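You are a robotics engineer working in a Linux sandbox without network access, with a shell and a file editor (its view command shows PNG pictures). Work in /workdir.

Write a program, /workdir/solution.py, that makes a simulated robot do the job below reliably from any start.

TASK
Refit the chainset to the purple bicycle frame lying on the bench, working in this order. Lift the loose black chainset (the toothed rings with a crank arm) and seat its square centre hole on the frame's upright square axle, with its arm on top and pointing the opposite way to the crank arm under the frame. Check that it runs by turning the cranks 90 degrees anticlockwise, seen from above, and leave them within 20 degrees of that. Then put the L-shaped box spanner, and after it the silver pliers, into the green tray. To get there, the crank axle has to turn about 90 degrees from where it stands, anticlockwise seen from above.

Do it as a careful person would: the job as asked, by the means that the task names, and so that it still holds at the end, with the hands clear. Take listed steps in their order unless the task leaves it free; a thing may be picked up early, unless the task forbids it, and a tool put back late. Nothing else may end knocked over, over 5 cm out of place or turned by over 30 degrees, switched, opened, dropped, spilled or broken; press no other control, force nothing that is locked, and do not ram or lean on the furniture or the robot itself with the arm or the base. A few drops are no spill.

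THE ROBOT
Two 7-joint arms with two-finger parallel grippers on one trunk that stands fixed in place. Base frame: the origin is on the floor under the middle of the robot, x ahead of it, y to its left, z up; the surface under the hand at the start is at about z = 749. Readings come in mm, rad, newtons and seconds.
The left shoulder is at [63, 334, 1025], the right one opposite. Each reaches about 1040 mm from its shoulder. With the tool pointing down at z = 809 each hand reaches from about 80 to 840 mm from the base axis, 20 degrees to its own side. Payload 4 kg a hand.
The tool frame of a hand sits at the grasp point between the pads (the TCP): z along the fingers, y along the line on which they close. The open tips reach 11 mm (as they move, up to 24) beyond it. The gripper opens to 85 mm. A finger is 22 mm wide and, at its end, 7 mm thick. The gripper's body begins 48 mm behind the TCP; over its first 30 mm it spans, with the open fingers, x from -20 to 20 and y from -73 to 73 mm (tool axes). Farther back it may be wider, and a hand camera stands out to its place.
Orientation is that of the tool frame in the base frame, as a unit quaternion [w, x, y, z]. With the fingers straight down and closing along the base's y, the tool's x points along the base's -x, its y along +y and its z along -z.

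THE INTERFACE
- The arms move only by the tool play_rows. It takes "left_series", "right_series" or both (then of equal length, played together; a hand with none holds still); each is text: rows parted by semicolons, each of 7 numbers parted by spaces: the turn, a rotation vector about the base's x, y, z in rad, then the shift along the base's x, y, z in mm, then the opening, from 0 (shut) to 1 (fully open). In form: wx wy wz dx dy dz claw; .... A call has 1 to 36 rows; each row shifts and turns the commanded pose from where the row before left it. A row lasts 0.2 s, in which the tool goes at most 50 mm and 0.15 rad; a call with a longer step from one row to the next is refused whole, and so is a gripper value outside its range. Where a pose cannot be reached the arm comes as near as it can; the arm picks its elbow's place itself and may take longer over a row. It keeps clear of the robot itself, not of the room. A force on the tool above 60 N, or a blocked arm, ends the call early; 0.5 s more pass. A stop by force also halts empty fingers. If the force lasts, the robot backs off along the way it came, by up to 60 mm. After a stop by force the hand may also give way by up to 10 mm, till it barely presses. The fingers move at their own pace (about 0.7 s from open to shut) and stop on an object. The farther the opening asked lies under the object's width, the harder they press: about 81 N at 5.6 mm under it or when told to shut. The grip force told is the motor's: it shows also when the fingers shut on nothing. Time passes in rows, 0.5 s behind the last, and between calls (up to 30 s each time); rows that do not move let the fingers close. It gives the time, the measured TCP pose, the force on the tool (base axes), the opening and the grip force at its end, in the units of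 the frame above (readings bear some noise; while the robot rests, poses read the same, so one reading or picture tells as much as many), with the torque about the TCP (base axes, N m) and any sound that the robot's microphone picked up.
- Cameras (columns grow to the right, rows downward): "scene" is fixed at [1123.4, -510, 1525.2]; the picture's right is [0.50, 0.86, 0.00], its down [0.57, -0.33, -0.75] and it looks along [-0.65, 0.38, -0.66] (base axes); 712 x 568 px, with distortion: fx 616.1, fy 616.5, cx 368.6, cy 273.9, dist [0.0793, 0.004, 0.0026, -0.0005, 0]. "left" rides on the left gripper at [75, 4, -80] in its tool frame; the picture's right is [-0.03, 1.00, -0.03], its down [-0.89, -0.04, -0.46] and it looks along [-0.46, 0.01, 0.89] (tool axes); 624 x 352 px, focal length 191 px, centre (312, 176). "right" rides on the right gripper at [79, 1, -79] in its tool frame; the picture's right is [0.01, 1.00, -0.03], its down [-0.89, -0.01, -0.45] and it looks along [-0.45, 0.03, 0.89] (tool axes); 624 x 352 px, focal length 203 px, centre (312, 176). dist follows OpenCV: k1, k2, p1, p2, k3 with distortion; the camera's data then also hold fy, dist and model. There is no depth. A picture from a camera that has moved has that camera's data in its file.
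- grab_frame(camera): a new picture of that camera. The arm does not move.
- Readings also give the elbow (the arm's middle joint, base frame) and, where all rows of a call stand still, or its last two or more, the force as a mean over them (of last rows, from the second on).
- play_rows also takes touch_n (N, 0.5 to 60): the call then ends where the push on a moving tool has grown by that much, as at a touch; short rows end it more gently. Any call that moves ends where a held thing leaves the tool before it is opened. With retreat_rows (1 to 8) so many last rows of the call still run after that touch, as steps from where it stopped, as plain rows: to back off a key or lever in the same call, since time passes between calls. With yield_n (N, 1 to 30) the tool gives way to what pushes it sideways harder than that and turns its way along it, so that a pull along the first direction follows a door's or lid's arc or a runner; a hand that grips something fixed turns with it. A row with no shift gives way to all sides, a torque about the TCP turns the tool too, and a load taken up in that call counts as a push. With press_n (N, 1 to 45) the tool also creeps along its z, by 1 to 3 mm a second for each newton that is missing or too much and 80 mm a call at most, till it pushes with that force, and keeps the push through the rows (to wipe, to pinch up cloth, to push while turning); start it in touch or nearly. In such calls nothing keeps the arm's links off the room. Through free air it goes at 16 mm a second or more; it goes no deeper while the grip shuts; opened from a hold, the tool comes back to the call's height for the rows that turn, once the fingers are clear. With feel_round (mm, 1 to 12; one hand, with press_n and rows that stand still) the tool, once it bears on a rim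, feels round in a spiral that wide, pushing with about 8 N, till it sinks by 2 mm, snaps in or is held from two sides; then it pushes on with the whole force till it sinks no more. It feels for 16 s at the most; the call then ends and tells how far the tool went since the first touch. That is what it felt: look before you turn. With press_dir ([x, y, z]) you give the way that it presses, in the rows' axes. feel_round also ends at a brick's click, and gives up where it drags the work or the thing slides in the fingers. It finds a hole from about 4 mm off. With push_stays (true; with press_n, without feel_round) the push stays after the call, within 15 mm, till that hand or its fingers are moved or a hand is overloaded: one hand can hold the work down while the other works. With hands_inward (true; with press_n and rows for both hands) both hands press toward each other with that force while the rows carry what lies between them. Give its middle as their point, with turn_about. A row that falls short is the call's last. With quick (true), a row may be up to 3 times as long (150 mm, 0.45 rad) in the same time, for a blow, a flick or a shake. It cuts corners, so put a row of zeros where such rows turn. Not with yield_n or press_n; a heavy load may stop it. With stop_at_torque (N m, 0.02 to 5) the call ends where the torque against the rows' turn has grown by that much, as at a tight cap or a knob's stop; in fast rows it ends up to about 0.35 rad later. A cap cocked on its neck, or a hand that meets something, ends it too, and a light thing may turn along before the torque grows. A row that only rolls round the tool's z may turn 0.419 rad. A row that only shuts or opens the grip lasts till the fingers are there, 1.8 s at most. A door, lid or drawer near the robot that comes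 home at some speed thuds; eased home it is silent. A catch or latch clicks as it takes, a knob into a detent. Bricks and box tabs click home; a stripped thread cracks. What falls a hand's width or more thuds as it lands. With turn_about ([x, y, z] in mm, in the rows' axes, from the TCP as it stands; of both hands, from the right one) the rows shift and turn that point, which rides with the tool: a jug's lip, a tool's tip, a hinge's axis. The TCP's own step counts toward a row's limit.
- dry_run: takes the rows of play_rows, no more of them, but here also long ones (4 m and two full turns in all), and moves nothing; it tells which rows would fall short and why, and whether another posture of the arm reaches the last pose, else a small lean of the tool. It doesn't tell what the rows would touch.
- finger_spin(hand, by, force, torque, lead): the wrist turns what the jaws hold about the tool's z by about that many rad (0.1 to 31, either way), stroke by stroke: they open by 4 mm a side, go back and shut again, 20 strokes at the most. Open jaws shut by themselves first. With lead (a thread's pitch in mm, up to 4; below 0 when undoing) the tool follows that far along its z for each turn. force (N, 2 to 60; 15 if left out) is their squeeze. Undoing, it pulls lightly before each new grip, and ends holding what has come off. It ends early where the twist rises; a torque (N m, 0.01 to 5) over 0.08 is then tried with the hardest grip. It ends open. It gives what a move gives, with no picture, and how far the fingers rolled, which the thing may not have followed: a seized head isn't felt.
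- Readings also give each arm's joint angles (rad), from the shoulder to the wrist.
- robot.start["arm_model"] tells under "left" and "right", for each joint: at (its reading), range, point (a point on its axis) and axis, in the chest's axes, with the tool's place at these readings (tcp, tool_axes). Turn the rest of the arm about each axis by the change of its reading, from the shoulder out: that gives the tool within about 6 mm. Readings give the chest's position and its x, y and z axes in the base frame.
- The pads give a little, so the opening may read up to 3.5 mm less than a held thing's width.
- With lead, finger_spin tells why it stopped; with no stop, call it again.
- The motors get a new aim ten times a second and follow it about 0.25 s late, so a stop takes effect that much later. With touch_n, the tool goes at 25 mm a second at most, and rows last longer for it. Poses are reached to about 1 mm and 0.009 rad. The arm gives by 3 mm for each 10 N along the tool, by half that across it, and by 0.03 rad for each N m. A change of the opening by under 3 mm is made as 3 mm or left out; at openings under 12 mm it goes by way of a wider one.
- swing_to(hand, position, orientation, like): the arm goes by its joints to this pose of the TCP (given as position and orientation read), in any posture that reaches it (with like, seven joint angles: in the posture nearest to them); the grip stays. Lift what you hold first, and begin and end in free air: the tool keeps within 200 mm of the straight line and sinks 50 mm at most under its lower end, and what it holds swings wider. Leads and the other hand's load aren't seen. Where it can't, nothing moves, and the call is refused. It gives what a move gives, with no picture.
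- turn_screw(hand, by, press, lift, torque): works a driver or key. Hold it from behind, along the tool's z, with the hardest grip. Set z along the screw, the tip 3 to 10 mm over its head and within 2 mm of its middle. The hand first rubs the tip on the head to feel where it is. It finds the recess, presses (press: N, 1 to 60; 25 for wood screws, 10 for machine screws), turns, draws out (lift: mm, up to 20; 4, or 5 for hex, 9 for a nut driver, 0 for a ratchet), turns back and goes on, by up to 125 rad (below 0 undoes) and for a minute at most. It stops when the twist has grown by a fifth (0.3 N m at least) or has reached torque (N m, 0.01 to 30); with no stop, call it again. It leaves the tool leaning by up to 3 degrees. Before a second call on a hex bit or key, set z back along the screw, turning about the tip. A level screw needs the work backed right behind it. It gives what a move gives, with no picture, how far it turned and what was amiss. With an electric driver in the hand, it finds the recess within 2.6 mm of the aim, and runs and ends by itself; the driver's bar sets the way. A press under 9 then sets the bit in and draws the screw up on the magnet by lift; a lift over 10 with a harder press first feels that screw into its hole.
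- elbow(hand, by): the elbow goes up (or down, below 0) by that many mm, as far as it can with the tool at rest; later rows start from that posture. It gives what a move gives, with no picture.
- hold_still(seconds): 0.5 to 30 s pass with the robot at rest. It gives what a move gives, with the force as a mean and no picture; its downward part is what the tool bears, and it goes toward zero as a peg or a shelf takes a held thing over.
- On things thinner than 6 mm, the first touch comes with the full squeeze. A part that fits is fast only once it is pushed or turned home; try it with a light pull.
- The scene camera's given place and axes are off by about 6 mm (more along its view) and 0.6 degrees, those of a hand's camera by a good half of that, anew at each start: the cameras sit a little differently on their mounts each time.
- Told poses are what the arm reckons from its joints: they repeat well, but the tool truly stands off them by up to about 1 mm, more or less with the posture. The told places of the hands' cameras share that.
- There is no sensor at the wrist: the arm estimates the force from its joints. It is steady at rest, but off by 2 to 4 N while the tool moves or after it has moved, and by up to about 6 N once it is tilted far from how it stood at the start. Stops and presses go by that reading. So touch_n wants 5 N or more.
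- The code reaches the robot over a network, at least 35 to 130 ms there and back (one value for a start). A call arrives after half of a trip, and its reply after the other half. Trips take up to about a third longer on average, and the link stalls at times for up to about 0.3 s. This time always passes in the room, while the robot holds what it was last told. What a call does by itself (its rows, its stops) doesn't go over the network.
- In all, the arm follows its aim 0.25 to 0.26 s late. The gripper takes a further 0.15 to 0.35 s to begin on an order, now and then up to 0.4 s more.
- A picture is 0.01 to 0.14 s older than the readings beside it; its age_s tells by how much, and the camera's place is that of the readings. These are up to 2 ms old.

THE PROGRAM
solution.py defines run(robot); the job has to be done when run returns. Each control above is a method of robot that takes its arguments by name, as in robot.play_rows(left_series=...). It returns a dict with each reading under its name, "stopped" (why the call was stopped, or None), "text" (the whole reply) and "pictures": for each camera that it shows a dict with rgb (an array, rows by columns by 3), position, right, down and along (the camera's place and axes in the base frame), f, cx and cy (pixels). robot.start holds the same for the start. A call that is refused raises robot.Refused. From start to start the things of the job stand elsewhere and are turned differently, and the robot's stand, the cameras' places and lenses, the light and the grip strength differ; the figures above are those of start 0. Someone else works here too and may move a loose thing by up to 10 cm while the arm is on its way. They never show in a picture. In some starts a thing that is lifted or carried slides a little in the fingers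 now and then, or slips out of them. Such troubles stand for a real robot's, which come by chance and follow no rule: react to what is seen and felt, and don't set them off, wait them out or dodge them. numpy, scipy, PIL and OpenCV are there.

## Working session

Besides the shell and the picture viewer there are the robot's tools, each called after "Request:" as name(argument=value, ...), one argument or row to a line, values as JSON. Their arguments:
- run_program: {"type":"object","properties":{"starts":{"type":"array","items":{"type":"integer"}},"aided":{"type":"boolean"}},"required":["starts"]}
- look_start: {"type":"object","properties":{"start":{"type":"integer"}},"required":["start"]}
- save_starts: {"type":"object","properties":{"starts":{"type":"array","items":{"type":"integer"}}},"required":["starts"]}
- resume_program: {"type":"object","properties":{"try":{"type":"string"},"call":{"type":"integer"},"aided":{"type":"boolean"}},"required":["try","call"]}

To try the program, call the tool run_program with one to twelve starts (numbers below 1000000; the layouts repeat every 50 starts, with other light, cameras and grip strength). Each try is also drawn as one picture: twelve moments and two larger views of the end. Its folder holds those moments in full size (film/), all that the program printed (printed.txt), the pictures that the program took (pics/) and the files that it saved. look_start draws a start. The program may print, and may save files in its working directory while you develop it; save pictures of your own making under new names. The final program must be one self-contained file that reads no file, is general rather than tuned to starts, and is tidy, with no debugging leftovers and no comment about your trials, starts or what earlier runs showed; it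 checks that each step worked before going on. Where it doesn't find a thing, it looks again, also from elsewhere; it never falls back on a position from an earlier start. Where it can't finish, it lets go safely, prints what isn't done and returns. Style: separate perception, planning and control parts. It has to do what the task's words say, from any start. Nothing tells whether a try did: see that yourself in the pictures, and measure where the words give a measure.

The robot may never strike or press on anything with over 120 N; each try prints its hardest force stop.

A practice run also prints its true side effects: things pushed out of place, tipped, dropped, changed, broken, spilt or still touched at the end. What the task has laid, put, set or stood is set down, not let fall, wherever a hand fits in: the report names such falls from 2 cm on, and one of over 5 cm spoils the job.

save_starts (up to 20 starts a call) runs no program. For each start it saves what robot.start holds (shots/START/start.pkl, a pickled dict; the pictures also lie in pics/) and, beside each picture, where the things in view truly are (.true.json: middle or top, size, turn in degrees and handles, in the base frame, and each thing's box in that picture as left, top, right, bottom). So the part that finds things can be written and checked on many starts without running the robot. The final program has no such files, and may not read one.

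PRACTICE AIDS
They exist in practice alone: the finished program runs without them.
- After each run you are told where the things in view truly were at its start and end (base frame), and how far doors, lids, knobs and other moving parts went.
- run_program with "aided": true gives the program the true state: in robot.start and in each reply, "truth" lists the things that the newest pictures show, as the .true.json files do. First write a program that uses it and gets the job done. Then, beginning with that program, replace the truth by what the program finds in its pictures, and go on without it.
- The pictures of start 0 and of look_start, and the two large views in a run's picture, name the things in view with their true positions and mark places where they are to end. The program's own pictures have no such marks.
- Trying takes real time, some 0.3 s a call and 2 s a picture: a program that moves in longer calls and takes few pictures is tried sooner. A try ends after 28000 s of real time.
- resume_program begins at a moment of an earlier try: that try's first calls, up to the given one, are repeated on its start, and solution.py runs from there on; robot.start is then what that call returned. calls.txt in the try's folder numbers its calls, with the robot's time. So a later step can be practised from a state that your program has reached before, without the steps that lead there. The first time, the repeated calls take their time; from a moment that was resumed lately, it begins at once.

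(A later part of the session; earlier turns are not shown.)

```bash
cd /workdir && cat src/e_control.py src/d_planning.py
```

```text
# ======================================================================================
# Control
# ======================================================================================

FULLY_OPEN = 85.0
ROWS_PER_CALL = 36
STILL = np.zeros(6)


class Setback(Exception):
    """A step did not work out; it may on another try."""


class Hand:
    """One arm with its gripper and camera. Both hands share the dict of latest readings."""

    def __init__(self, robot, side, readings):
        self.robot, self.side, self.readings = robot, side, readings
        self.gap = FULLY_OPEN
        self.camera_error = np.zeros(3)
        self.taken_from = None
        self.sounds = ""

    def reading(self, name):
        return self.readings[f"{self.side}_{name}"]

    @property
    def pose(self):
        w, x, y, z = self.reading("orientation")
        return Pose(self.reading("position"), Rotation.from_quat([x, y, z, w]).as_matrix())

    @property
    def opening(self):
        return self.reading("opening")

    @property
    def is_holding(self):
        return self.gap == 0 and self.opening > 4

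    @property
    def is_contorted(self):
        """Whether the wrist is bent backward, or a joint that rolls is near the end of its range."""
        joints = np.degrees(self.reading("joint angles"))
        return joints[5] < 0 or (np.abs(joints[2::2]) > (110, 130, 170)).any()

    def look(self, scale=1.0):
        picture = self.robot.grab_frame(camera=self.side)["pictures"][self.side]
        view = View(picture, self.pose.R @ self.camera_error, scale)
        view.hide([self.pose.apply(block) for block in gripper_blocks(self.opening)])
        return view

    def true_up(self, shift):
        """Take it that what the camera sees from here truly lies this much farther on."""
        self.camera_error += self.pose.R.T @ shift

    def play(self, steps, **options):
        """Play steps of (turn, shift); returns why they were stopped, if they were."""
        rows = [" ".join(f"{value:.5f}" for value in (*step, self.gap / FULLY_OPEN)) for step in steps]
        for first in range(0, len(rows), ROWS_PER_CALL):
            series = {f"{self.side}_series": "; ".join(rows[first:first + ROWS_PER_CALL])}
            try:
                reply = self.robot.play_rows(**series, **options)
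            except self.robot.Refused as refusal:
                raise Setback(f"a move was refused: {refusal}") from refusal
            self.readings.update(reply)
            self.sounds += str(reply.get("heard", ""))
            if reply["stopped"]:
                return reply["stopped"]
        return None

    def follow(self, poses, **options):
        steps = [np.r_[a.turn_to(b), b.p - a.p] for a, b in zip(poses, poses[1:])]
        return self.play(steps + [STILL], **options)

    def move(self, *waypoints, pace=45.0):
        """Go through free air, and make sure of arriving."""
        for _ in range(3):
            stop = self.follow(interpolate(self.side, [self.pose, *waypoints], pace))
            if stop:
                raise Setback(f"the {self.side} arm stopped: {stop}")
            waypoints = waypoints[-1:]
            if self.pose.is_near(waypoints[0], 3.5, 1.5) or not self.pose.is_near(waypoints[0], 80, 40):
                break
        if not self.pose.is_near(waypoints[0], 8, 3):
            raise Setback(f"the {self.side} arm fell short of its goal")

    def swing(self, goal, posture):
        """Go to a pose and leave the arm in a posture like the given one."""
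        try:
            x, y, z, w = Rotation.from_matrix(goal.R).as_quat().tolist()
            self.readings.update(self.robot.swing_to(hand=self.side, position=goal.p.tolist(),
                                                     orientation=[w, x, y, z], like=list(posture)))
        except self.robot.Refused:
            pass
        if not self.pose.is_near(goal, 8, 3):
            self.move(goal)

    def unwind(self):
        """Roll the wrist to the middle of its range."""
        roll = self.reading("joint angles")[6] * (-1 if self.side == "left" else 1)
        count = int(abs(roll) / 0.35) + 1
        self.play([np.r_[self.pose.R[:, 2] * roll / count, 0, 0, 0]] * count)

    def rise(self, height, pace=30.0):
        self.move(drawn_in(self.side, self.pose.shifted(height * UP)), pace=pace)

    def touch_down(self, expected, force, beyond=30.0):
        """Go down, slowly near the expected pose, until something is felt; False if nothing is."""
        for threshold in (force, force + 4):
            slow_from = expected.at_height(min(self.pose.p[2], expected.p[2] + 9))
            poses = (interpolate(self.side, [self.pose, slow_from], 4.5)
                     + interpolate(self.side, [slow_from, expected.shifted(-beyond * UP)], 2.0)[1:])
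            was_holding = self.is_holding
            if not self.follow(poses, touch_n=threshold):
                return False
            if was_holding and not self.is_holding:
                raise Setback("the load left the fingers on the way down")
            if self.pose.p[2] < expected.p[2] + 8:
                break
        return True

    def press_down(self, force, seconds, **options):
        self.play([STILL] * round(5 * seconds), press_n=force, press_dir=[0, 0, -1], **options)

    def set_gap(self, gap):
        self.gap = gap
        self.play([STILL] * 2)

    def grasp(self, expected, gap, widths, lift):
        """Feel for the surface beside a thing with the open fingers, lift off it and shut them."""
        self.set_gap(gap)
        if not self.touch_down(expected.shifted(-lift * UP), 6):
            raise Setback("the fingers felt nothing where the thing was seen")
        self.play([np.r_[0, 0, 0, lift * UP]])
        self.set_gap(0)
        if not widths[0] <= self.opening <= widths[1]:
            raise Setback(f"the fingers shut to {self.opening:.0f} mm, which does not fit the thing")

    def release(self):
        """Open just enough, and draw the fingers up and away."""
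        self.taken_from = None
        if self.gap == 0:
            self.set_gap(min(self.opening + 16, FULLY_OPEN))
        self.rise(HOVER)
        self.set_gap(FULLY_OPEN)


# ======================================================================================
# Planning
# ======================================================================================

SHOULDERS = {"left": np.array([60.0, 330.0, 1025.0]), "right": np.array([60.0, -330.0, 1025.0])}
UPPER_ARM, FOREARM, HAND_LENGTH = 420.0, 315.0, 310.0
WRIST_NEAREST, WRIST_FARTHEST = 275.0, 720.0
TWIST_LIMIT = 150.0
LEAST_CLEARANCE, AMPLE_CLEARANCE = 10.0, 35.0
HOVER = 90.0
HUB_GRIP_LIFT = 2.0
EASY_LEVERAGE = 1550.0


def wrist_offset(side, pose):
    return pose.p - HAND_LENGTH * pose.R[:, 2] - SHOULDERS[side]


def wrist_twist(side, pose):
    return wrap(pose.yaw - bearing(wrist_offset(side, pose)))


def reaches(side, *poses):
    return all(WRIST_NEAREST <= np.linalg.norm(wrist_offset(side, pose)) <= WRIST_FARTHEST
               and abs(wrist_twist(side, pose)) <= TWIST_LIMIT for pose in poses)


def reaches_down_to(side, pose):
    return reaches(side, pose, pose.shifted(HOVER * UP))


def drawn_in(side, pose):
    """The pose, moved level toward the shoulder as far as it takes to reach it."""
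    offset = wrist_offset(side, pose)
    excess = np.hypot(*offset[:2]) - np.sqrt(WRIST_FARTHEST ** 2 - offset[2] ** 2)
    return pose.shifted(-max(excess, 0.0) * direction(bearing(offset)))


def interpolate(side, waypoints, pace):
    """Poses at most `pace` apart through the waypoints, turning the way that the wrist can."""
    poses = [waypoints[0]]
    for start, goal in zip(waypoints, waypoints[1:]):
        swing = wrap(bearing(wrist_offset(side, goal)) - bearing(wrist_offset(side, start)))
        turn = swing + wrist_twist(side, goal) - wrist_twist(side, start)
        lean = Rotation.from_matrix(about_z(-turn) @ goal.R @ start.R.T).as_rotvec()
        angle = abs(np.radians(turn)) + np.linalg.norm(lean)
        count = int(np.ceil(max(np.linalg.norm(goal.p - start.p) / pace, angle / 0.14)))
        poses += [Pose(start.p + t * (goal.p - start.p), about_z(t * turn) @ rotation(t * lean) @ start.R)
                  for t in np.linspace(0, 1, count + 1)[1:]]
    return poses


def clearance(body, pose, obstacles, rise=0.0):
    """The least gap between two sets of spheres, as the body moves up from the pose by `rise`."""
    centres = pose.apply(body[:, :3])
    above = obstacles[:, 2] - centres[:, 2:]
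    distances = np.hypot(cdist(centres[:, :2], obstacles[:, :2]), above - np.clip(above, 0.0, rise))
    return np.min(distances - obstacles[:, 3] - body[:, 3:], initial=np.inf)


def plan_gap(spheres, others):
    """The least gap between two sets of spheres, seen from above."""
    return (cdist(spheres[:, :2], others[:, :2]) - others[:, 3] - spheres[:, 3:]).min()


def plan_route(side, start, goal, body, obstacles, heights):
    """Waypoints up, across and down, at the first of the heights at which there is room."""
    best_room, best_route = -np.inf, None
    at_ends = min(clearance(body, pose, obstacles) for pose in (start, goal))
    for height in heights:
        height = max(height, start.p[2], goal.p[2])
        rise, fall = (drawn_in(side, pose.at_height(height)) for pose in (start, goal))
        tightest = min(interpolate(side, [rise, fall], 20), key=lambda pose: clearance(body, pose, obstacles))
        for detour in (0, 40, 80, 120, 160):
            route = [rise, tightest.shifted([-detour, 0, 0]), fall, goal] if detour else [rise, fall, goal]
            if detour and not reaches(side, route[1]):
                continue
            room = min(clearance(body, pose, obstacles) for pose in interpolate(side, [start] + route, 20))
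            if room >= min(AMPLE_CLEARANCE, at_ends - 2):
                return route
            if room > best_room:
                best_room, best_route = room, route
    return best_route if best_room >= min(LEAST_CLEARANCE, at_ends - 5) else None


def turned_about(pose, centre, angle):
    return Pose(centre + about_z(angle) @ (pose.p - centre), about_z(angle) @ pose.R)


def leverage(side, pose):
    """How far elbow, wrist and TCP together stand out from the shoulder, whose load goes with it."""
    wrist = wrist_offset(side, pose)
    span, out = np.linalg.norm(wrist), np.hypot(*wrist[:2])
    bend = np.arccos(min((UPPER_ARM ** 2 + span ** 2 - FOREARM ** 2) / (2 * UPPER_ARM * span), 1.0))
    elbow = UPPER_ARM * np.cos(np.arctan2(wrist[2], out) + bend)
    return elbow + out + (pose.p - SHOULDERS[side]) @ direction(bearing(wrist))


def hub_grip(heading, tilt):
    """The hand in the chainset's frame, leaning, with the pads' corners on the sides of the hub."""
    axes = tool_axes(heading, tilt)
    corner = axes @ [-11.0, 0.0, fingertip_reach(HUB_WIDTH)]
    return Pose(-corner - (RING_FACE_DEPTH - HUB_GRIP_LIFT) * UP, axes)


def plan_hub_grip(chainset_poses, obstacles, carried):
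    """The hand and grip that best hold the chainset in all these poses, or None."""
    options = []
    for side, way, skew, tilt in itertools.product(SHOULDERS, (0, 180), range(-30, 31, 5), range(18, 47, 4)):
        grip = hub_grip(way + skew, tilt)
        poses = [pose @ grip for pose in chainset_poses]
        if not reaches(side, *poses, *[pose.shifted(60 * UP) for pose in poses]):
            continue
        if max(pose.slope for pose in poses) > 65:
            continue
        strain = max(leverage(side, pose) for pose in poses) - EASY_LEVERAGE if carried else 0.0
        room = min(clearance(HAND_BODY[len(FINGERTIPS):], pose.shifted(25 * UP), obstacles, 40) for pose in poses)
        options.append((max(strain, 0.0) + 2 * abs(tilt - 34) + 0.5 * abs(skew) + crowding(room), side, grip))
    return next((option[1:] for option in cheapest_first(options)), None)


def tool_grips(tool):
    """The hand in the tool's frame, with the fingertips just off the bench, either way round."""
    height = fingertip_reach(tool.width) + 1.5
    return [Pose([tool.grip, 0, height], tool_axes(heading)) for heading in (0, 180)]


def loaded_hand(load, grip):
    return np.vstack([HAND_BODY, placed(load, grip.inverse())])


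def footprint(load, grip):
    return np.vstack([load, placed(FINGERTIPS, grip)])


def cheapest_first(options):
    return sorted((option for option in options if option[0] < np.inf), key=lambda option: option[0])


def crowding(room):
    return max(AMPLE_CLEARANCE - room, 0.0) ** 2 / 5 if room >= LEAST_CLEARANCE else np.inf


def tray_places(side, load, grip, tray, obstacles):
    """The cost and pose of each place in the tray where this hand can lay what it holds."""
    obstacles = obstacles[(np.abs(tray.inverse().apply(obstacles[:, :3])[:, :2]) < TRAY_HALF + 90).all(axis=1)]
    body, places = loaded_hand(load, grip), []
    for yaw in (0, 180, 12, -12, 168, -168, 25, -25, 155, -155):
        turned = placed(footprint(load, grip), Pose([0, 0, 0], about_z(yaw)))
        low = (turned[:, 3:] - turned[:, :2]).max(axis=0) - TRAY_HALF + TRAY_WALL
        high = TRAY_HALF - TRAY_WALL - (turned[:, 3:] + turned[:, :2]).max(axis=0)
        for spot in itertools.product(range(-96, 97, 12), range(-45, 46, 5)):
            margin = min(*(spot - low), *(high - spot))
            if margin < 8:
                continue
            place = tray @ Pose([*spot, TRAY_FLOOR], about_z(yaw))
            if reaches_down_to(side, place @ grip):
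                cost = (2 * max(16 - margin, 0) + 0.1 * abs(spot[0]) + 0.3 * abs(wrap(2 * yaw))
                        + crowding(clearance(body, place @ grip, obstacles, HOVER)))
                places.append((cost, place))
    return cheapest_first(places)


def plan_tray_place(side, load, grip, tray, obstacles, neighbours):
    """The cost and pose of the best place beside the other tool.

    `neighbours` lists the cost and the spheres of each place where that one lies or may be laid.
    """
    best = (np.inf, None)
    for own_cost, place in tray_places(side, load, grip, tray, obstacles):
        tool, tips = placed(load, place), placed(FINGERTIPS, place @ grip)
        for other_cost, other in neighbours:
            if own_cost + other_cost >= best[0]:
                break
            cost = (own_cost + other_cost + 5 * np.clip(10 - plan_gap(tool, other), 0, 12)
                    + 10 * max(4 - plan_gap(tips, other), 0))
            best = (cost, place) if cost < best[0] else best
    return best


def places_to_keep_free(tool, tray, obstacles):
    """Where a tool may be laid later, in the form that plan_tray_place takes as neighbours."""
    load = tool_body(tool.shapes[0])
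    places = cheapest_first(place for side, grip in itertools.product(SHOULDERS, tool_grips(tool))
                            for place in tray_places(side, load, grip, tray, obstacles))
    return [(cost, placed(load, place)) for cost, place in places[:400]]


def possible_picks(tool, pose, obstacles):
    """The cost, hand and grip of each way to take a tool where it lies."""
    picks = []
    for side, grip in itertools.product(SHOULDERS, tool_grips(tool)):
        if reaches_down_to(side, pose @ grip):
            cost = crowding(clearance(HAND_BODY, pose @ grip, obstacles, HOVER))
            picks.append((cost + 0.03 * abs(wrist_twist(side, pose @ grip)), side, grip))
    return cheapest_first(picks)


def handover_places(side, grip, tool, load, corners, obstacles):
    """Places that both hands reach, between three corners that are known to be on the bench."""
    for a, b, yaw in itertools.product(np.arange(0.1, 0.9, 0.04), np.arange(0.04, 0.5, 0.06), range(0, 360, 45)):
        place = Pose(corners[0] + a * (corners[1] - corners[0]) + b * (corners[2] - corners[0]), about_z(yaw))
        if (a + b < 1 and reaches_down_to(side, place @ grip)
                and any(other != side and cost < 5 for cost, other, _ in possible_picks(tool, place, obstacles))
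                and clearance(loaded_hand(load, grip), place @ grip, obstacles, HOVER) > AMPLE_CLEARANCE):
            yield place


def lies_in(tray, sighting):
    inside = (tray.inverse() @ sighting.pose).apply(tool_body(sighting.shape)[:, :3])
    return bool((np.abs(inside[:, :2]) < TRAY_HALF + 2).all())
```

Request:
run_program(
  starts=[29,37,0,2,4,5],
)

```text
start 29: the program ran to its end; ended at 357 s after 167 calls; force stops 0; side effects: none; picture: runs/013_start29/film.png
truly, at the start (base frame, mm): crank axle middle [733.0, 97.0, 826.0], turned to 0.0 degrees (shut 0.0, open 360.0); box spanner middle [419.0, -207.0, 771.0], turned -90.0 degrees; tool tray middle [518.0, 251.0, 778.0], turned -4.0 degrees; pliers middle [444.0, -447.0, 763.0], turned -158.0 degrees; crank bolt middle [548.0, 41.0, 770.0], turned -87.0 degrees; chainset middle [682.0, -107.0, 832.0], turned -104.0 degrees
truly, at the end (base frame, mm): crank axle middle [770.0, 142.0, 825.0], turned to 92.6 degrees (shut 0.0, open 360.0); box spanner middle [485.0, 245.0, 775.0], turned -4.0 degrees; tool tray middle [518.0, 251.0, 778.0], turned -4.0 degrees; pliers middle [546.0, 275.0, 767.0], turned -97.0 degrees; derailleur cage middle [489.0, 615.0, 884.0], turned to -0.0 degrees (shut 0.0, open 70.0); spare pedal middle [449.0, -640.0, 769.0], turned -39.0 degrees; swing arm middle [719.0, 379.0, 861.0], turned to -0.0 degrees (shut 0.0, open 4.0); spare pedal platform middle [414.0, -684.0, 769.0], turned to 0.0 degrees (shut 0.0, open 360.0); pedal middle [640.0, -672.0, 769.0], turned -38.0 degrees; pedal platform middle [606.0, -715.0, 769.0], turned to 0.0 degrees (shut 0.0, open 360.0)
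truly, parts that move: crank axle turns from 0 (shut) to 360 (open) degrees: 0 at the start, -0.1 to 92.6 on the way, 92.6 at the end; pliers handle turns from -6 (shut) to 32 (open) degrees: -0 at the start, -6 to -0 on the way, -6 at the end; spare pedal platform turns from 0 (shut) to 360 (open) degrees: 0 at the start, 0 to 0 on the way, 0 at the end; pedal platform turns from 0 (shut) to 360 (open) degrees: 0 at the start, 0 to 0 on the way, 0 at the end; swing arm turns from 0 (shut) to 4 (open) degrees: -0 at the start, -0 to -0 on the way, -0 at the end; eighth length of chain turns from -100 (shut) to 100 (open) degrees: 0 at the start, 0 to 0 on the way, 0 at the end; ninth length of chain turns from -100 (shut) to 100 (open) degrees: -0 at the start, -0 to -0 on the way, -0 at the end; twelfth length of chain turns from -100 (shut) to 100 (open) degrees: 0 at the start, 0 to 0 on the way, 0 at the end
Done: getting the arms ready
Done: seating the chainset
Done: turning the cranks
Setback: the tray is no longer where it was seen
Done: putting the box spanner into the tray
Setback: the left arm stopped: stopped in row 4 (left hand): the held thing left the tool; the commanded pose is now the measured one
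Setback: the fingers shut to 0 mm, which does not fit the thing
Setback: the tray is no longer where it was seen
Done: putting the pliers into the tray

start 37: the program ran to its end; ended at 207 s after 104 calls; force stops 0; side effects: none; picture: runs/013_start37/film.png
truly, at the start (base frame, mm): crank axle middle [742.0, 74.0, 827.0], turned to 4.5 degrees (shut 0.0, open 360.0); box spanner middle [408.0, -211.0, 772.0], turned -94.0 degrees; tool tray middle [477.0, 296.0, 780.0], turned 129.0 degrees; pliers middle [456.0, -401.0, 765.0], turned 120.0 degrees; chainset middle [660.0, -124.0, 833.0], turned -104.0 degrees; crank bolt middle [540.0, 32.0, 771.0], turned -89.0 degrees; duct tape middle [650.0, -195.0, 784.0], turned -103.0 degrees; pliers handle middle [452.0, -409.0, 765.0], turned to -0.0 degrees (shut -6.0, open 32.0)
truly, at the end (base frame, mm): crank axle middle [779.0, 120.0, 827.0], turned to 98.2 degrees (shut 0.0, open 360.0); box spanner middle [470.0, 321.0, 776.0], turned 128.0 degrees; tool tray middle [477.0, 296.0, 780.0], turned 129.0 degrees; pliers middle [430.0, 316.0, 769.0], turned -139.0 degrees; spare pedal middle [411.0, -602.0, 771.0], turned -42.0 degrees; pedal middle [540.0, -675.0, 771.0], turned 35.0 degrees; spare pedal platform middle [374.0, -644.0, 771.0], turned to 0.0 degrees (shut 0.0, open 360.0); pedal platform middle [572.0, -721.0, 771.0], turned to 0.0 degrees (shut 0.0, open 360.0); swing arm middle [744.0, 355.0, 863.0], turned to -0.0 degrees (shut 0.0, open 4.0)
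truly, parts that move: crank axle turns from 0 (shut) to 360 (open) degrees: 4.5 at the start, 4.5 to 98.2 on the way, 98.2 at the end; pliers handle turns from -6 (shut) to 32 (open) degrees: -0 at the start, -6 to -0 on the way, -6 at the end; spare pedal platform turns from 0 (shut) to 360 (open) degrees: 0 at the start, 0 to 0 on the way, 0 at the end; pedal platform turns from 0 (shut) to 360 (open) degrees: 0 at the start, 0 to 0 on the way, 0 at the end; swing arm turns from 0 (shut) to 4 (open) degrees: -0 at the start, -0 to -0 on the way, -0 at the end; derailleur cage turns from 0 (shut) to 70 (open) degrees: -0 at the start, -0 to -0 on the way, -0 at the end; eighth length of chain turns from -100 (shut) to 100 (open) degrees: 0 at the start, 0 to 0 on the way, 0 at the end; seventh length of chain turns from -100 (shut) to 100 (open) degrees: 0 at the start, 0 to 0 on the way, 0 at the end
Done: getting the arms ready
Done: seating the chainset
Done: turning the cranks
Done: putting the box spanner into the tray
Done: putting the pliers into the tray

start 0: the program ran to its end; ended at 224 s after 109 calls; force stops 0; side effects: none; picture: runs/013_start0/film.png
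truly, at the start (base frame, mm): crank axle middle [690.0, 44.0, 816.0], turned to 0.0 degrees (shut 0.0, open 360.0); box spanner middle [355.0, -220.0, 762.0], turned -94.0 degrees; tool tray middle [400.0, 300.0, 769.0], turned 100.0 degrees; pliers middle [551.0, -436.0, 754.0], turned 141.0 degrees; chainset middle [628.0, -167.0, 823.0], turned -75.0 degrees; crank bolt middle [512.0, 17.0, 761.0], turned -86.0 degrees; duct tape middle [646.0, -235.0, 773.0], turned -75.0 degrees
truly, at the end (base frame, mm): crank axle middle [731.0, 87.0, 816.0], turned to 93.5 degrees (shut 0.0, open 360.0); box spanner middle [402.0, 315.0, 766.0], turned 100.0 degrees; tool tray middle [400.0, 300.0, 769.0], turned 100.0 degrees; pliers middle [368.0, 336.0, 758.0], turned -168.0 degrees; derailleur cage middle [485.0, 578.0, 875.0], turned to -0.0 degrees (shut 0.0, open 70.0); pedal middle [525.0, -699.0, 760.0], turned 0.0 degrees; spare pedal middle [368.0, -665.0, 760.0], turned -1.0 degrees; swing arm middle [698.0, 326.0, 852.0], turned to -0.0 degrees (shut 0.0, open 4.0); pedal platform middle [526.0, -754.0, 760.0], turned to 0.0 degrees (shut 0.0, open 360.0); spare pedal platform middle [367.0, -721.0, 760.0], turned to 0.0 degrees (shut 0.0, open 360.0)
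truly, parts that move: crank axle turns from 0 (shut) to 360 (open) degrees: 0 at the start, 0 to 93.5 on the way, 93.5 at the end; pliers handle turns from -6 (shut) to 32 (open) degrees: -0 at the start, -6 to -0 on the way, -6 at the end; pedal platform turns from 0 (shut) to 360 (open) degrees: 0 at the start, 0 to 0 on the way, 0 at the end; spare pedal platform turns from 0 (shut) to 360 (open) degrees: 0 at the start, 0 to 0 on the way, 0 at the end; swing arm turns from 0 (shut) to 4 (open) degrees: -0 at the start, -0 to -0 on the way, -0 at the end; derailleur cage turns from 0 (shut) to 70 (open) degrees: -0 at the start, -0 to -0 on the way, -0 at the end; ninth length of chain turns from -100 (shut) to 100 (open) degrees: -0 at the start, -0 to -0 on the way, -0 at the end; tenth length of chain turns from -100 (shut) to 100 (open) degrees: -0 at the start, -0 to -0 on the way, -0 at the end
Done: getting the arms ready
Done: seating the chainset
Done: turning the cranks
Done: putting the box spanner into the tray
Setback: the right arm stopped: stopped in row 19 (right hand): the held thing left the tool; the commanded pose is now the measured one
Done: putting the pliers into the tray

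start 2: the program ran to its end; ended at 307 s after 155 calls; force stops 0; side effects: none; picture: runs/013_start2/film.png
truly, at the start (base frame, mm): crank axle middle [733.0, -5.0, 825.0], turned to 4.4 degrees (shut 0.0, open 360.0); box spanner middle [368.0, -252.0, 770.0], turned -100.0 degrees; tool tray middle [486.0, 380.0, 778.0], turned -103.0 degrees; pliers middle [458.0, -446.0, 763.0], turned -4.0 degrees; chainset middle [645.0, -234.0, 831.0], turned -79.0 degrees; duct tape middle [651.0, -310.0, 782.0], turned -84.0 degrees; pliers handle middle [455.0, -438.0, 763.0], turned to -0.0 degrees (shut -6.0, open 32.0); crank bolt middle [541.0, -27.0, 769.0], turned -98.0 degrees
truly, at the end (base frame, mm): crank axle middle [774.0, 37.0, 825.0], turned to 98.5 degrees (shut 0.0, open 360.0); box spanner middle [483.0, 379.0, 774.0], turned -101.0 degrees; tool tray middle [486.0, 380.0, 778.0], turned -103.0 degrees; pliers middle [505.0, 356.0, 767.0], turned -12.0 degrees; derailleur cage middle [578.0, 547.0, 883.0], turned to -0.0 degrees (shut 0.0, open 70.0); pedal middle [431.0, -665.0, 769.0], turned 50.0 degrees; pedal platform middle [473.0, -700.0, 769.0], turned to 0.0 degrees (shut 0.0, open 360.0); spare pedal middle [345.0, -626.0, 769.0], turned -49.0 degrees; grease brush middle [553.0, -727.0, 764.0], turned -70.0 degrees; pliers handle middle [505.0, 363.0, 767.0], turned to -6.0 degrees (shut -6.0, open 32.0); spare pedal platform middle [303.0, -663.0, 769.0], turned to 0.0 degrees (shut 0.0, open 360.0)
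truly, parts that move: crank axle turns from 0 (shut) to 360 (open) degrees: 4.4 at the start, 4.4 to 98.5 on the way, 98.5 at the end; pliers handle turns from -6 (shut) to 32 (open) degrees: -0 at the start, -6 to -0 on the way, -6 at the end; pedal platform turns from 0 (shut) to 360 (open) degrees: 0 at the start, 0 to 0 on the way, 0 at the end; spare pedal platform turns from 0 (shut) to 360 (open) degrees: 0 at the start, 0 to 0 on the way, 0 at the end; swing arm turns from 0 (shut) to 4 (open) degrees: -0 at the start, -0 to -0 on the way, -0 at the end; derailleur cage turns from 0 (shut) to 70 (open) degrees: -0 at the start, -0 to -0 on the way, -0 at the end; ninth length of chain turns from -100 (shut) to 100 (open) degrees: -0 at the start, -0 to -0 on the way, -0 at the end; tenth length of chain turns from -100 (shut) to 100 (open) degrees: -0 at the start, -0 to -0 on the way, -0 at the end
Done: getting the arms ready
Done: seating the chainset
Done: turning the cranks
Done: putting the box spanner into the tray
Setback: the right arm stopped: stopped in row 4 (right hand): the held thing left the tool; the commanded pose is now the measured one
Setback: the right arm stopped: stopped in row 5 (right hand): the held thing left the tool; the commanded pose is now the measured one
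Setback: the right arm stopped: stopped in row 7 (right hand): the held thing left the tool; the commanded pose is now the measured one
Done: putting the pliers into the tray

start 4: the program ran to its end; ended at 316 s after 150 calls; force stops 0; side effects: none; picture: runs/013_start4/film.png
truly, at the start (base frame, mm): crank axle middle [723.0, 33.0, 823.0], turned to 4.6 degrees (shut 0.0, open 360.0); box spanner middle [383.0, -244.0, 768.0], turned -94.0 degrees; tool tray middle [566.0, 244.0, 775.0], turned 178.0 degrees; pliers middle [490.0, -522.0, 760.0], turned 40.0 degrees; chainset middle [650.0, -170.0, 829.0], turned -78.0 degrees; duct tape middle [663.0, -241.0, 779.0], turned -72.0 degrees; crank bolt middle [542.0, -9.0, 767.0], turned -94.0 degrees
truly, at the end (base frame, mm): crank axle middle [761.0, 83.0, 823.0], turned to 102.1 degrees (shut 0.0, open 360.0); box spanner middle [552.0, 196.0, 772.0], turned -169.0 degrees; tool tray middle [567.0, 244.0, 775.0], turned 178.0 degrees; pliers middle [540.0, 269.0, 764.0], turned -90.0 degrees; derailleur cage middle [525.0, 573.0, 881.0], turned to -0.0 degrees (shut 0.0, open 70.0); spare pedal middle [395.0, -658.0, 766.0], turned -40.0 degrees; pedal middle [526.0, -717.0, 766.0], turned -4.0 degrees; spare pedal platform middle [359.0, -701.0, 766.0], turned to 0.0 degrees (shut 0.0, open 360.0); grease brush middle [625.0, -709.0, 761.0], turned -47.0 degrees; pedal platform middle [521.0, -772.0, 766.0], turned to 0.0 degrees (shut 0.0, open 360.0); swing arm middle [733.0, 317.0, 859.0], turned to -0.0 degrees (shut 0.0, open 4.0)
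truly, parts that move: crank axle turns from 0 (shut) to 360 (open) degrees: 4.6 at the start, 4.6 to 102.1 on the way, 102.1 at the end; pliers handle turns from -6 (shut) to 32 (open) degrees: -0 at the start, -6 to -0 on the way, -6 at the end; spare pedal platform turns from 0 (shut) to 360 (open) degrees: 0 at the start, 0 to 0 on the way, 0 at the end; pedal platform turns from 0 (shut) to 360 (open) degrees: 0 at the start, 0 to 0 on the way, 0 at the end; swing arm turns from 0 (shut) to 4 (open) degrees: -0 at the start, -0 to -0 on the way, -0 at the end; derailleur cage turns from 0 (shut) to 70 (open) degrees: -0 at the start, -0 to -0 on the way, -0 at the end; ninth length of chain turns from -100 (shut) to 100 (open) degrees: -0 at the start, -0 to -0 on the way, -0 at the end; tenth length of chain turns from -100 (shut) to 100 (open) degrees: -0 at the start, -0 to -0 on the way, -0 at the end
Done: getting the arms ready
Done: seating the chainset
Done: turning the cranks
Setback: the left arm stopped: stopped in row 4 (left hand): the held thing left the tool; the commanded pose is now the measured one
Setback: the left arm stopped: stopped in row 4 (left hand): the held thing left the tool; the commanded pose is now the measured one
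Done: putting the box spanner into the tray
Setback: the fingers shut to 0 mm, which does not fit the thing
Done: putting the pliers into the tray

start 5: the program ran to its end; ended at 246 s after 122 calls; force stops 0; side effects: none; picture: runs/013_start5/film.png
truly, at the start (base frame, mm): crank axle middle [730.0, 104.0, 810.0], turned to 4.4 degrees (shut 0.0, open 360.0); box spanner middle [400.0, -188.0, 755.0], turned -92.0 degrees; tool tray middle [483.0, 295.0, 762.0], turned -87.0 degrees; pliers middle [625.0, -337.0, 747.0], turned -43.0 degrees; crank bolt middle [547.0, 42.0, 754.0], turned -86.0 degrees; chainset middle [662.0, -103.0, 816.0], turned -79.0 degrees; swing arm middle [726.0, 385.0, 846.0], turned to -0.0 degrees (shut 0.0, open 4.0)
truly, at the end (base frame, mm): crank axle middle [765.0, 149.0, 809.0], turned to 96.5 degrees (shut 0.0, open 360.0); box spanner middle [493.0, 308.0, 759.0], turned 94.0 degrees; tool tray middle [483.0, 295.0, 762.0], turned -87.0 degrees; pliers middle [458.0, 337.0, 751.0], turned 1.0 degrees; spare pedal middle [457.0, -598.0, 753.0], turned -44.0 degrees; pedal middle [574.0, -617.0, 753.0], turned 7.0 degrees; spare pedal platform middle [419.0, -638.0, 753.0], turned to 0.0 degrees (shut 0.0, open 360.0); swing arm middle [726.0, 385.0, 845.0], turned to -0.0 degrees (shut 0.0, open 4.0); pedal platform middle [580.0, -672.0, 753.0], turned to 0.0 degrees (shut 0.0, open 360.0); grease brush middle [671.0, -637.0, 748.0], turned -93.0 degrees
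truly, parts that move: crank axle turns from 0 (shut) to 360 (open) degrees: 4.4 at the start, 4.4 to 96.5 on the way, 96.5 at the end; swing arm turns from 0 (shut) to 4 (open) degrees: -0 at the start, -0 to -0 on the way, -0 at the end; spare pedal platform turns from 0 (shut) to 360 (open) degrees: 0 at the start, 0 to 0 on the way, 0 at the end; pedal platform turns from 0 (shut) to 360 (open) degrees: 0 at the start, 0 to 0 on the way, 0 at the end; pliers handle turns from -6 (shut) to 32 (open) degrees: -0 at the start, -6 to -0 on the way, -6 at the end; eighth length of chain turns from -100 (shut) to 100 (open) degrees: 0 at the start, 0 to 0 on the way, 0 at the end; ninth length of chain turns from -100 (shut) to 100 (open) degrees: -0 at the start, -0 to -0 on the way, -0 at the end; twelfth length of chain turns from -100 (shut) to 100 (open) degrees: 0 at the start, 0 to 0 on the way, 0 at the end
Done: getting the arms ready
Done: seating the chainset
Done: turning the cranks
Done: putting the box spanner into the tray
Setback: the left arm stopped: stopped in row 4 (left hand): the held thing left the tool; the commanded pose is now the measured one
Done: putting the pliers into the tray
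```

```bash
cd /workdir && cat lg.sh; ./lg.sh 013 2 | sed -n '55,175p' | cut -c1-230
```

```text
#!/bin/bash
# lg.sh run start [from to]
sed -n "${3:-1},${4:-\$}p" runs/0*$1_start$2/log.txt | grep -v 'grab_frame\|plan_tray' | sed 's/ q\[[^]]*\]//; s/play_ //; s/stopped in row/stop/; s/(\(left\|right\) hand): //' | cut -c1-140sed: can't read runs/0*013_start2/log.txt: No such file or directory
```

View /workdir/runs/013_start2/film.png

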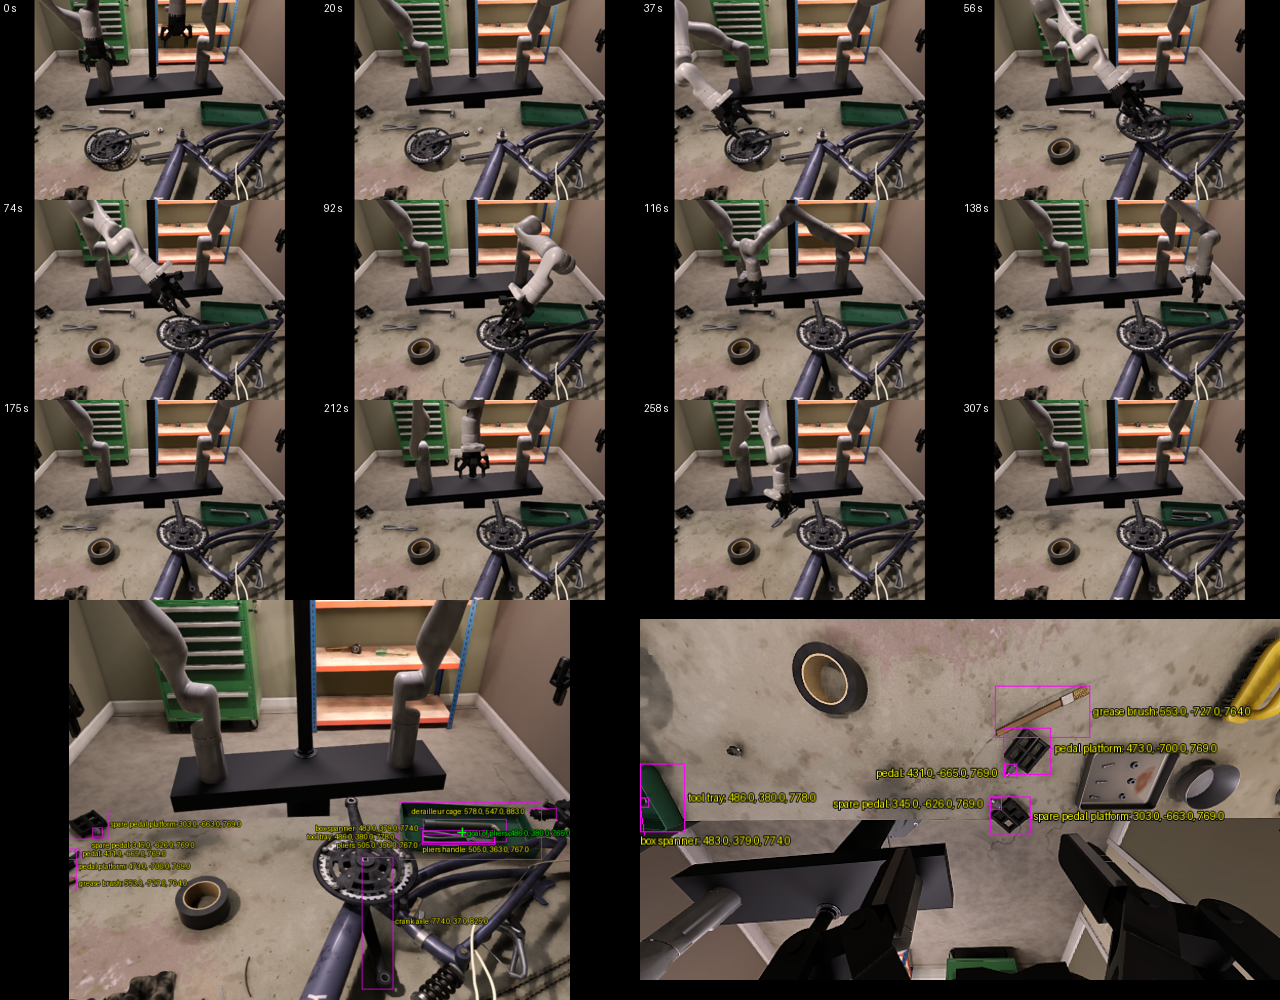

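```bash
cd /workdir && ./lg.sh 13 2 | sed -n '48,175p'
```

```text
45 t91 l n27 {'touch_n': 6} (734.5 38.4 963.0 y-85.6 t33.9) op53.0 F[0.2, -0.1, 1.5] stop 13 the force on t 
46 t92 l n1  (735.3 38.0 965.8 y-85.7 t33.9) op53.0 F[-0.8, -1.0, 0.7]  
47 t93 l n2  (733.2 40.0 965.5 y-85.4 t33.6) op36.7 F[-6.1, 2.6, 0.4]  
48 t99 l n25  (728.5 34.4 965.3 y6.6 t33.4) op36.7 F[-9.9, 4.2, -1.7]  
49 t101 l n2  (728.5 34.4 965.3 y6.6 t33.4) op53.0 F[-2.7, 0.5, -2.6]  
50 t102 l n4  (731.5 33.0 1055.1 y7.0 t33.9) op53.0 F[-2.1, 0.2, -1.2]  
51 t104 l n2  (731.4 32.7 1055.3 y6.8 t33.9) op85.0 F[-1.9, -0.6, -1.0]  
    see_chainset_closely -> (733.2 35.1 946.7 y177.1 t0.5) s=0.80  0.1s
NOTE turned 92.72 [-1.6  0.   0.1]
PRINT Done: turning the cranks
53 t108 l n17  (499.9 560.6 1150.1 y-0.2 t0.0) op85.0 F[-0.4, -0.6, -1.8]  
    see_tray -> (485.7 382.0 756.6 y76.1 t0.0) s=0.92  0.1s
    see_tool -> (351.7 -236.3 756.6 y-102.8 t0.0) s=0.85  0.8s
56 t116 l n25  (352.5 -236.7 841.7 y-102.6 t0.1) op85.0 F[0.9, -1.3, -1.7]  
    see_tool_closely -> (352.9 -236.2 756.6 y-100.1 t0.0) s=0.75  0.1s
58 t117 l n2  (353.2 -236.3 816.5 y-100.3 t0.2) op85.0 F[-0.4, 0.1, -1.6]  
59 t119 l n2  (352.4 -235.7 817.2 y-100.3 t0.2) op42.9 F[-0.7, -1.3, -0.3]  
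60 t122 l n28 {'touch_n': 6} (353.6 -237.0 779.6 y-100.3 t0.2) op42.9 F[-1.8, -1.2, 0.9] stop 14 the force on t 
61 t123 l n1  (353.6 -237.1 783.2 y-100.3 t0.2) op42.9 F[-1.2, 0.9, -1.6]  
62 t124 l n2  (353.5 -237.2 783.3 y-100.3 t0.2) op19.5 F[-0.7, 0.9, -0.7]  
63 t130 l n27  (456.5 389.9 874.4 y-103.5 t0.5) op18.7 F[-1.4, -0.3, -4.7]  
    see_tray_again -> (487.4 379.9 756.6 y76.8 t0.0) s=0.93  0.0s
65 t132 l n3  (458.2 386.3 840.7 y-103.5 t0.4) op18.3 F[2.2, -2.2, -4.1]  
66 t136 l n32 {'touch_n': 8} (458.7 387.7 789.2 y-102.9 t0.8) op18.3 F[-1.1, 1.4, -5.5] stop 17 the force on t 
67 t137 l n2  (458.6 386.5 788.7 y-102.9 t0.1) op34.3 F[1.0, -0.3, -2.1]  
68 t138 l n4  (458.3 386.7 878.9 y-102.9 t0.3) op34.3 F[0.7, -1.3, -2.6]  
69 t140 l n2  (458.4 387.0 878.7 y-102.9 t0.1) op85.0 F[0.8, -1.3, -2.6]  
    see_tool_closely -> (474.5 454.6 759.6 y-101.0 t0.0) s=0.57  0.1s
PRINT Done: putting the box spanner into the tray
71 t145 l n21  (500.2 559.4 1150.1 y0.1 t0.1) op85.0 F[0.2, -2.2, -1.7]  
    see_tray -> (485.9 382.1 756.6 y76.1 t0.0) s=0.91  0.1s
    see_tool -> (461.0 -414.4 756.6 y80.1 t0.0) s=0.96  2.4s
74 t152 r n15  (512.4 -59.8 1076.4 y-0.1 t0.1) op85.0 F[-1.2, -1.7, -0.3]  
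76 t156 r n20  (457.4 -434.6 841.9 y-99.7 t0.1) op85.0 F[-0.3, -0.1, -0.1]  
    see_tool_closely -> (461.1 -413.9 756.6 y80.4 t0.0) s=0.97  0.3s
78 t158 r n2  (457.5 -433.8 816.9 y-99.7 t0.1) op85.0 F[-1.8, 1.0, 0.7]  
79 t159 r n2  (457.4 -433.7 817.0 y-99.7 t0.1) op40.2 F[-1.8, 1.2, 0.7]  
80 t163 r n28 {'touch_n': 6} (458.4 -433.5 780.3 y-99.7 t0.1) op40.2 F[-0.6, 0.7, 1.9] stop 14 the force on  
81 t163 r n1  (458.6 -433.6 783.7 y-99.7 t0.1) op40.2 F[-1.8, 0.8, -1.0]  
82 t165 r n2  (458.4 -433.7 783.6 y-99.7 t0.1) op16.8 F[-2.4, 0.7, -0.7]  
83 t166 r n17  (458.7 -431.9 872.0 y-99.3 t0.3) op0.0 F[-2.6, 0.2, 0.1] stop 4 the held thing 
PRINT Setback: the right arm stopped: stop 4 the held thing left the tool; the commanded pose is now the measured one
84 t167 r n2  (458.6 -431.6 871.9 y-99.3 t0.3) op16.0 F[-2.6, -0.8, 0.1]  
85 t169 r n4  (458.8 -431.8 962.3 y-99.2 t0.4) op16.0 F[-1.7, -0.1, -1.1]  
86 t170 r n2  (458.8 -431.8 962.1 y-99.2 t0.4) op85.0 F[-1.7, 0.0, -1.0]  
    see_tray -> (485.7 382.1 756.6 y76.2 t0.0) s=0.91  0.1s
88 t175 r n19  (500.0 -560.4 1150.2 y0.1 t0.3) op85.0 F[-2.8, 0.7, 0.7]  
    see_tool -> (465.1 -413.1 756.6 y78.1 t0.0) s=0.96  2.6s
90 t182 r n15  (513.5 -58.0 1076.0 y-0.2 t0.1) op85.0 F[-0.6, 0.4, -0.2]  
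92 t187 r n20  (461.3 -432.6 842.6 y-101.8 t0.1) op85.0 F[-3.1, 0.3, 0.6]  
    see_tool_closely -> (465.5 -412.3 756.6 y78.3 t0.0) s=0.97  0.3s
94 t188 r n2  (461.8 -431.2 816.9 y-101.8 t0.2) op85.0 F[-1.5, -0.6, 0.6]  
95 t189 r n2  (461.8 -431.3 816.8 y-101.8 t0.1) op40.2 F[-1.7, -0.3, 0.4]  
96 t193 r n28 {'touch_n': 6} (461.6 -431.6 780.2 y-101.8 t0.1) op40.2 F[-1.6, -1.6, 1.6] stop 13 the force on  
97 t193 r n1  (461.1 -431.8 783.7 y-101.8 t0.0) op40.2 F[-1.3, 0.4, 0.0]  
98 t195 r n2  (461.1 -432.0 783.8 y-101.8 t0.3) op17.2 F[-1.3, -0.9, 0.1]  
99 t196 r n15  (467.8 -403.5 872.4 y-96.5 t0.1) op0.0 F[-0.5, -1.2, 0.5] stop 5 the held thing 
PRINT Setback: the right arm stopped: stop 5 the held thing left the tool; the commanded pose is now the measured one
100 t198 r n2  (467.9 -403.6 872.2 y-96.3 t0.2) op16.0 F[-1.0, -0.1, 0.7]  
101 t199 r n4  (467.6 -403.6 962.4 y-96.3 t0.2) op16.0 F[-1.4, 0.1, -0.7]  
102 t201 r n2  (467.6 -403.6 962.6 y-96.3 t0.2) op85.0 F[-1.2, 0.1, -0.5]  
    see_tray -> (485.8 382.2 756.6 y76.2 t0.0) s=0.91  0.1s
104 t206 r n19  (500.0 -559.6 1149.7 y-0.3 t0.2) op85.0 F[-0.6, -0.5, -0.9]  
    see_tool -> (468.3 -409.8 756.6 y75.9 t0.0) s=0.96  2.5s
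106 t212 r n15  (519.1 -58.7 1077.3 y0.1 t0.4) op85.0 F[-0.6, -1.3, 0.3]  
108 t216 r n17  (463.4 -428.9 841.9 y76.0 t0.2) op85.0 F[-2.8, 0.1, -1.0]  
    see_tool_closely -> (468.7 -409.4 756.6 y76.1 t0.0) s=0.97  0.3s
110 t218 r n2  (463.8 -428.7 816.5 y76.0 t0.2) op85.0 F[-1.5, -0.2, -0.4]  
111 t219 r n2  (463.7 -428.6 816.4 y76.0 t0.2) op40.6 F[-0.2, -0.8, 0.5]  
112 t223 r n28 {'touch_n': 6} (463.7 -428.8 780.2 y76.0 t0.2) op40.6 F[-2.2, 0.2, 2.2] stop 14 the force on  
113 t223 r n1  (463.8 -428.9 783.6 y76.0 t0.3) op40.6 F[-2.1, 0.4, 0.1]  
114 t225 r n2  (463.7 -428.9 783.4 y76.1 t0.3) op16.8 F[-2.5, 0.1, 0.1]  
115 t227 r n20  (484.1 -368.7 872.1 y51.3 t0.4) op0.0 F[-0.3, -2.2, -0.8] stop 7 the held thing 
PRINT Setback: the right arm stopped: stop 7 the held thing left the tool; the commanded pose is now the measured one
116 t228 r n2  (484.1 -368.3 872.0 y51.4 t0.3) op16.0 F[-0.1, -2.1, -0.3]  
117 t230 r n4  (484.5 -368.4 962.2 y51.4 t0.4) op16.0 F[-1.2, 1.5, -0.8]  
118 t231 r n2  (484.5 -368.3 962.1 y51.4 t0.3) op85.0 F[-1.2, 1.6, -0.8]  
    see_tray -> (485.9 382.1 756.6 y76.2 t0.0) s=0.92  0.2s
120 t235 r n13  (500.1 -560.1 1150.0 y-0.3 t0.4) op85.0 F[-2.1, -0.1, 0.8]  
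    see_tool -> (510.2 -387.7 756.6 y52.1 t0.0) s=0.96  2.7s
122 t242 r n15  (534.4 -48.0 1077.5 y0.2 t0.3) op85.0 F[-1.7, 0.9, -0.9]  
124 t246 r n15  (497.0 -402.8 840.3 y52.3 t0.1) op85.0 F[-0.8, -0.2, -0.5]  
    see_tool_closely -> (509.1 -388.8 756.6 y52.2 t0.0) s=0.94  0.3s
126 t247 r n2  (497.1 -404.8 817.7 y52.2 t0.1) op85.0 F[-1.9, -0.4, 1.1]  
127 t249 r n2  (497.0 -404.8 817.9 y52.2 t0.1) op39.8 F[-1.7, -0.6, 0.9]  
128 t252 r n28 {'touch_n': 6} (497.6 -404.9 780.5 y52.2 t0.1) op39.8 F[-2.7, -1.0, 2.5] stop 14 the force on  
129 t253 r n1  (497.5 -405.1 783.7 y52.2 t0.1) op39.8 F[-0.6, -0.8, 0.0]  
130 t254 r n2  (497.4 -405.1 783.6 y52.3 t0.1) op17.2 F[-0.7, -0.4, 0.1]  
131 t258 r n17  (526.4 -106.4 871.9 y-45.0 t0.3) op17.2 F[-1.6, 0.2, -2.0]  
132 t260 r n3  (525.3 -105.6 837.0 y-45.5 t0.1) op17.2 F[-1.0, 0.1, -2.7]  
133 t264 r n32 {'touch_n': 8} (525.2 -105.7 784.1 y-45.0 t0.0) op17.2 F[-1.1, 0.4, -1.3] stop 18 the force on  
134 t265 r n2  (525.3 -105.7 784.2 y-45.0 t0.1) op33.1 F[-1.0, 0.1, 0.8]  
135 t266 r n4  (524.8 -105.2 874.1 y-45.0 t0.1) op33.1 F[-0.5, -0.2, -0.1]  
136 t268 r n2  (524.8 -105.2 873.9 y-45.0 t0.1) op85.0 F[-0.3, 0.0, 0.0]  
    see_tool_closely -> (539.6 -119.4 756.6 y-44.8 t0.0) s=0.97  0.3s
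138 t273 r n19  (499.3 -560.5 1149.3 y0.1 t0.1) op85.0 F[-2.3, -0.4, -0.4]  
139 t278 l n22  (526.0 -105.1 841.7 y-44.4 t0.3) op85.0 F[0.5, 1.1, -1.4]  
    see_tool_closely -> (541.0 -120.1 756.6 y-44.9 t0.0) s=0.97  0.3s
141 t280 l n2  (527.1 -106.9 816.6 y-45.3 t0.0) op85.0 F[-0.9, -2.7, -1.0]  
142 t281 l n2  (527.1 -106.9 818.1 y-45.3 t0.1) op40.2 F[-0.5, -2.3, -1.0]  
143 t285 l n28 {'touch_n': 6} (526.9 -105.8 780.2 y-44.8 t0.0) op40.2 F[-1.2, -0.5, -1.1] stop 14 the force on t 
144 t285 l n1  (527.2 -105.9 783.4 y-44.8 t0.1) op40.2 F[-1.2, -0.8, -1.9]  
145 t287 l n2  (527.1 -105.9 783.3 y-44.8 t0.0) op16.8 F[-0.8, -0.7, -1.7]  
146 t292 l n24  (509.4 368.5 874.7 y76.0 t0.1) op16.8 F[-1.2, -0.8, -3.2]  
    see_tray_again -> (485.3 382.3 756.6 y75.4 t0.0) s=0.80  0.1s
148 t294 l n3  (506.4 368.2 840.2 y75.5 t0.1) op16.8 F[-2.7, 0.3, -2.5]  
149 t296 l n32 {'touch_n': 8} (507.6 367.7 813.7 y75.7 t0.6) op16.8 F[-1.3, -1.1, -4.2] stop 9 the force on th 
150 t298 l n26 {'touch_n': 12} (508.4 367.8 797.7 y75.2 t0.2) op16.8 F[-1.2, -1.1, -3.3] stop 8 the force on th 
151 t299 l n2  (507.6 368.3 797.3 y75.2 t0.3) op32.8 F[-0.6, -0.4, -1.9]  
152 t301 l n4  (507.2 367.8 887.6 y75.2 t0.4) op32.8 F[0.7, -1.9, -1.5]  
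153 t303 l n2  (507.2 367.9 887.5 y75.2 t0.3) op85.0 F[0.8, -1.8, -1.5]  
    see_tool_closely -> (511.7 385.5 759.6 y75.1 t0.0) s=0.94  0.3s
PRINT Done: putting the pliers into the tray
155 t307 l n17  (500.2 560.3 1149.5 y0.0 t0.3) op85.0 F[-0.6, -2.1, -0.8]  
```

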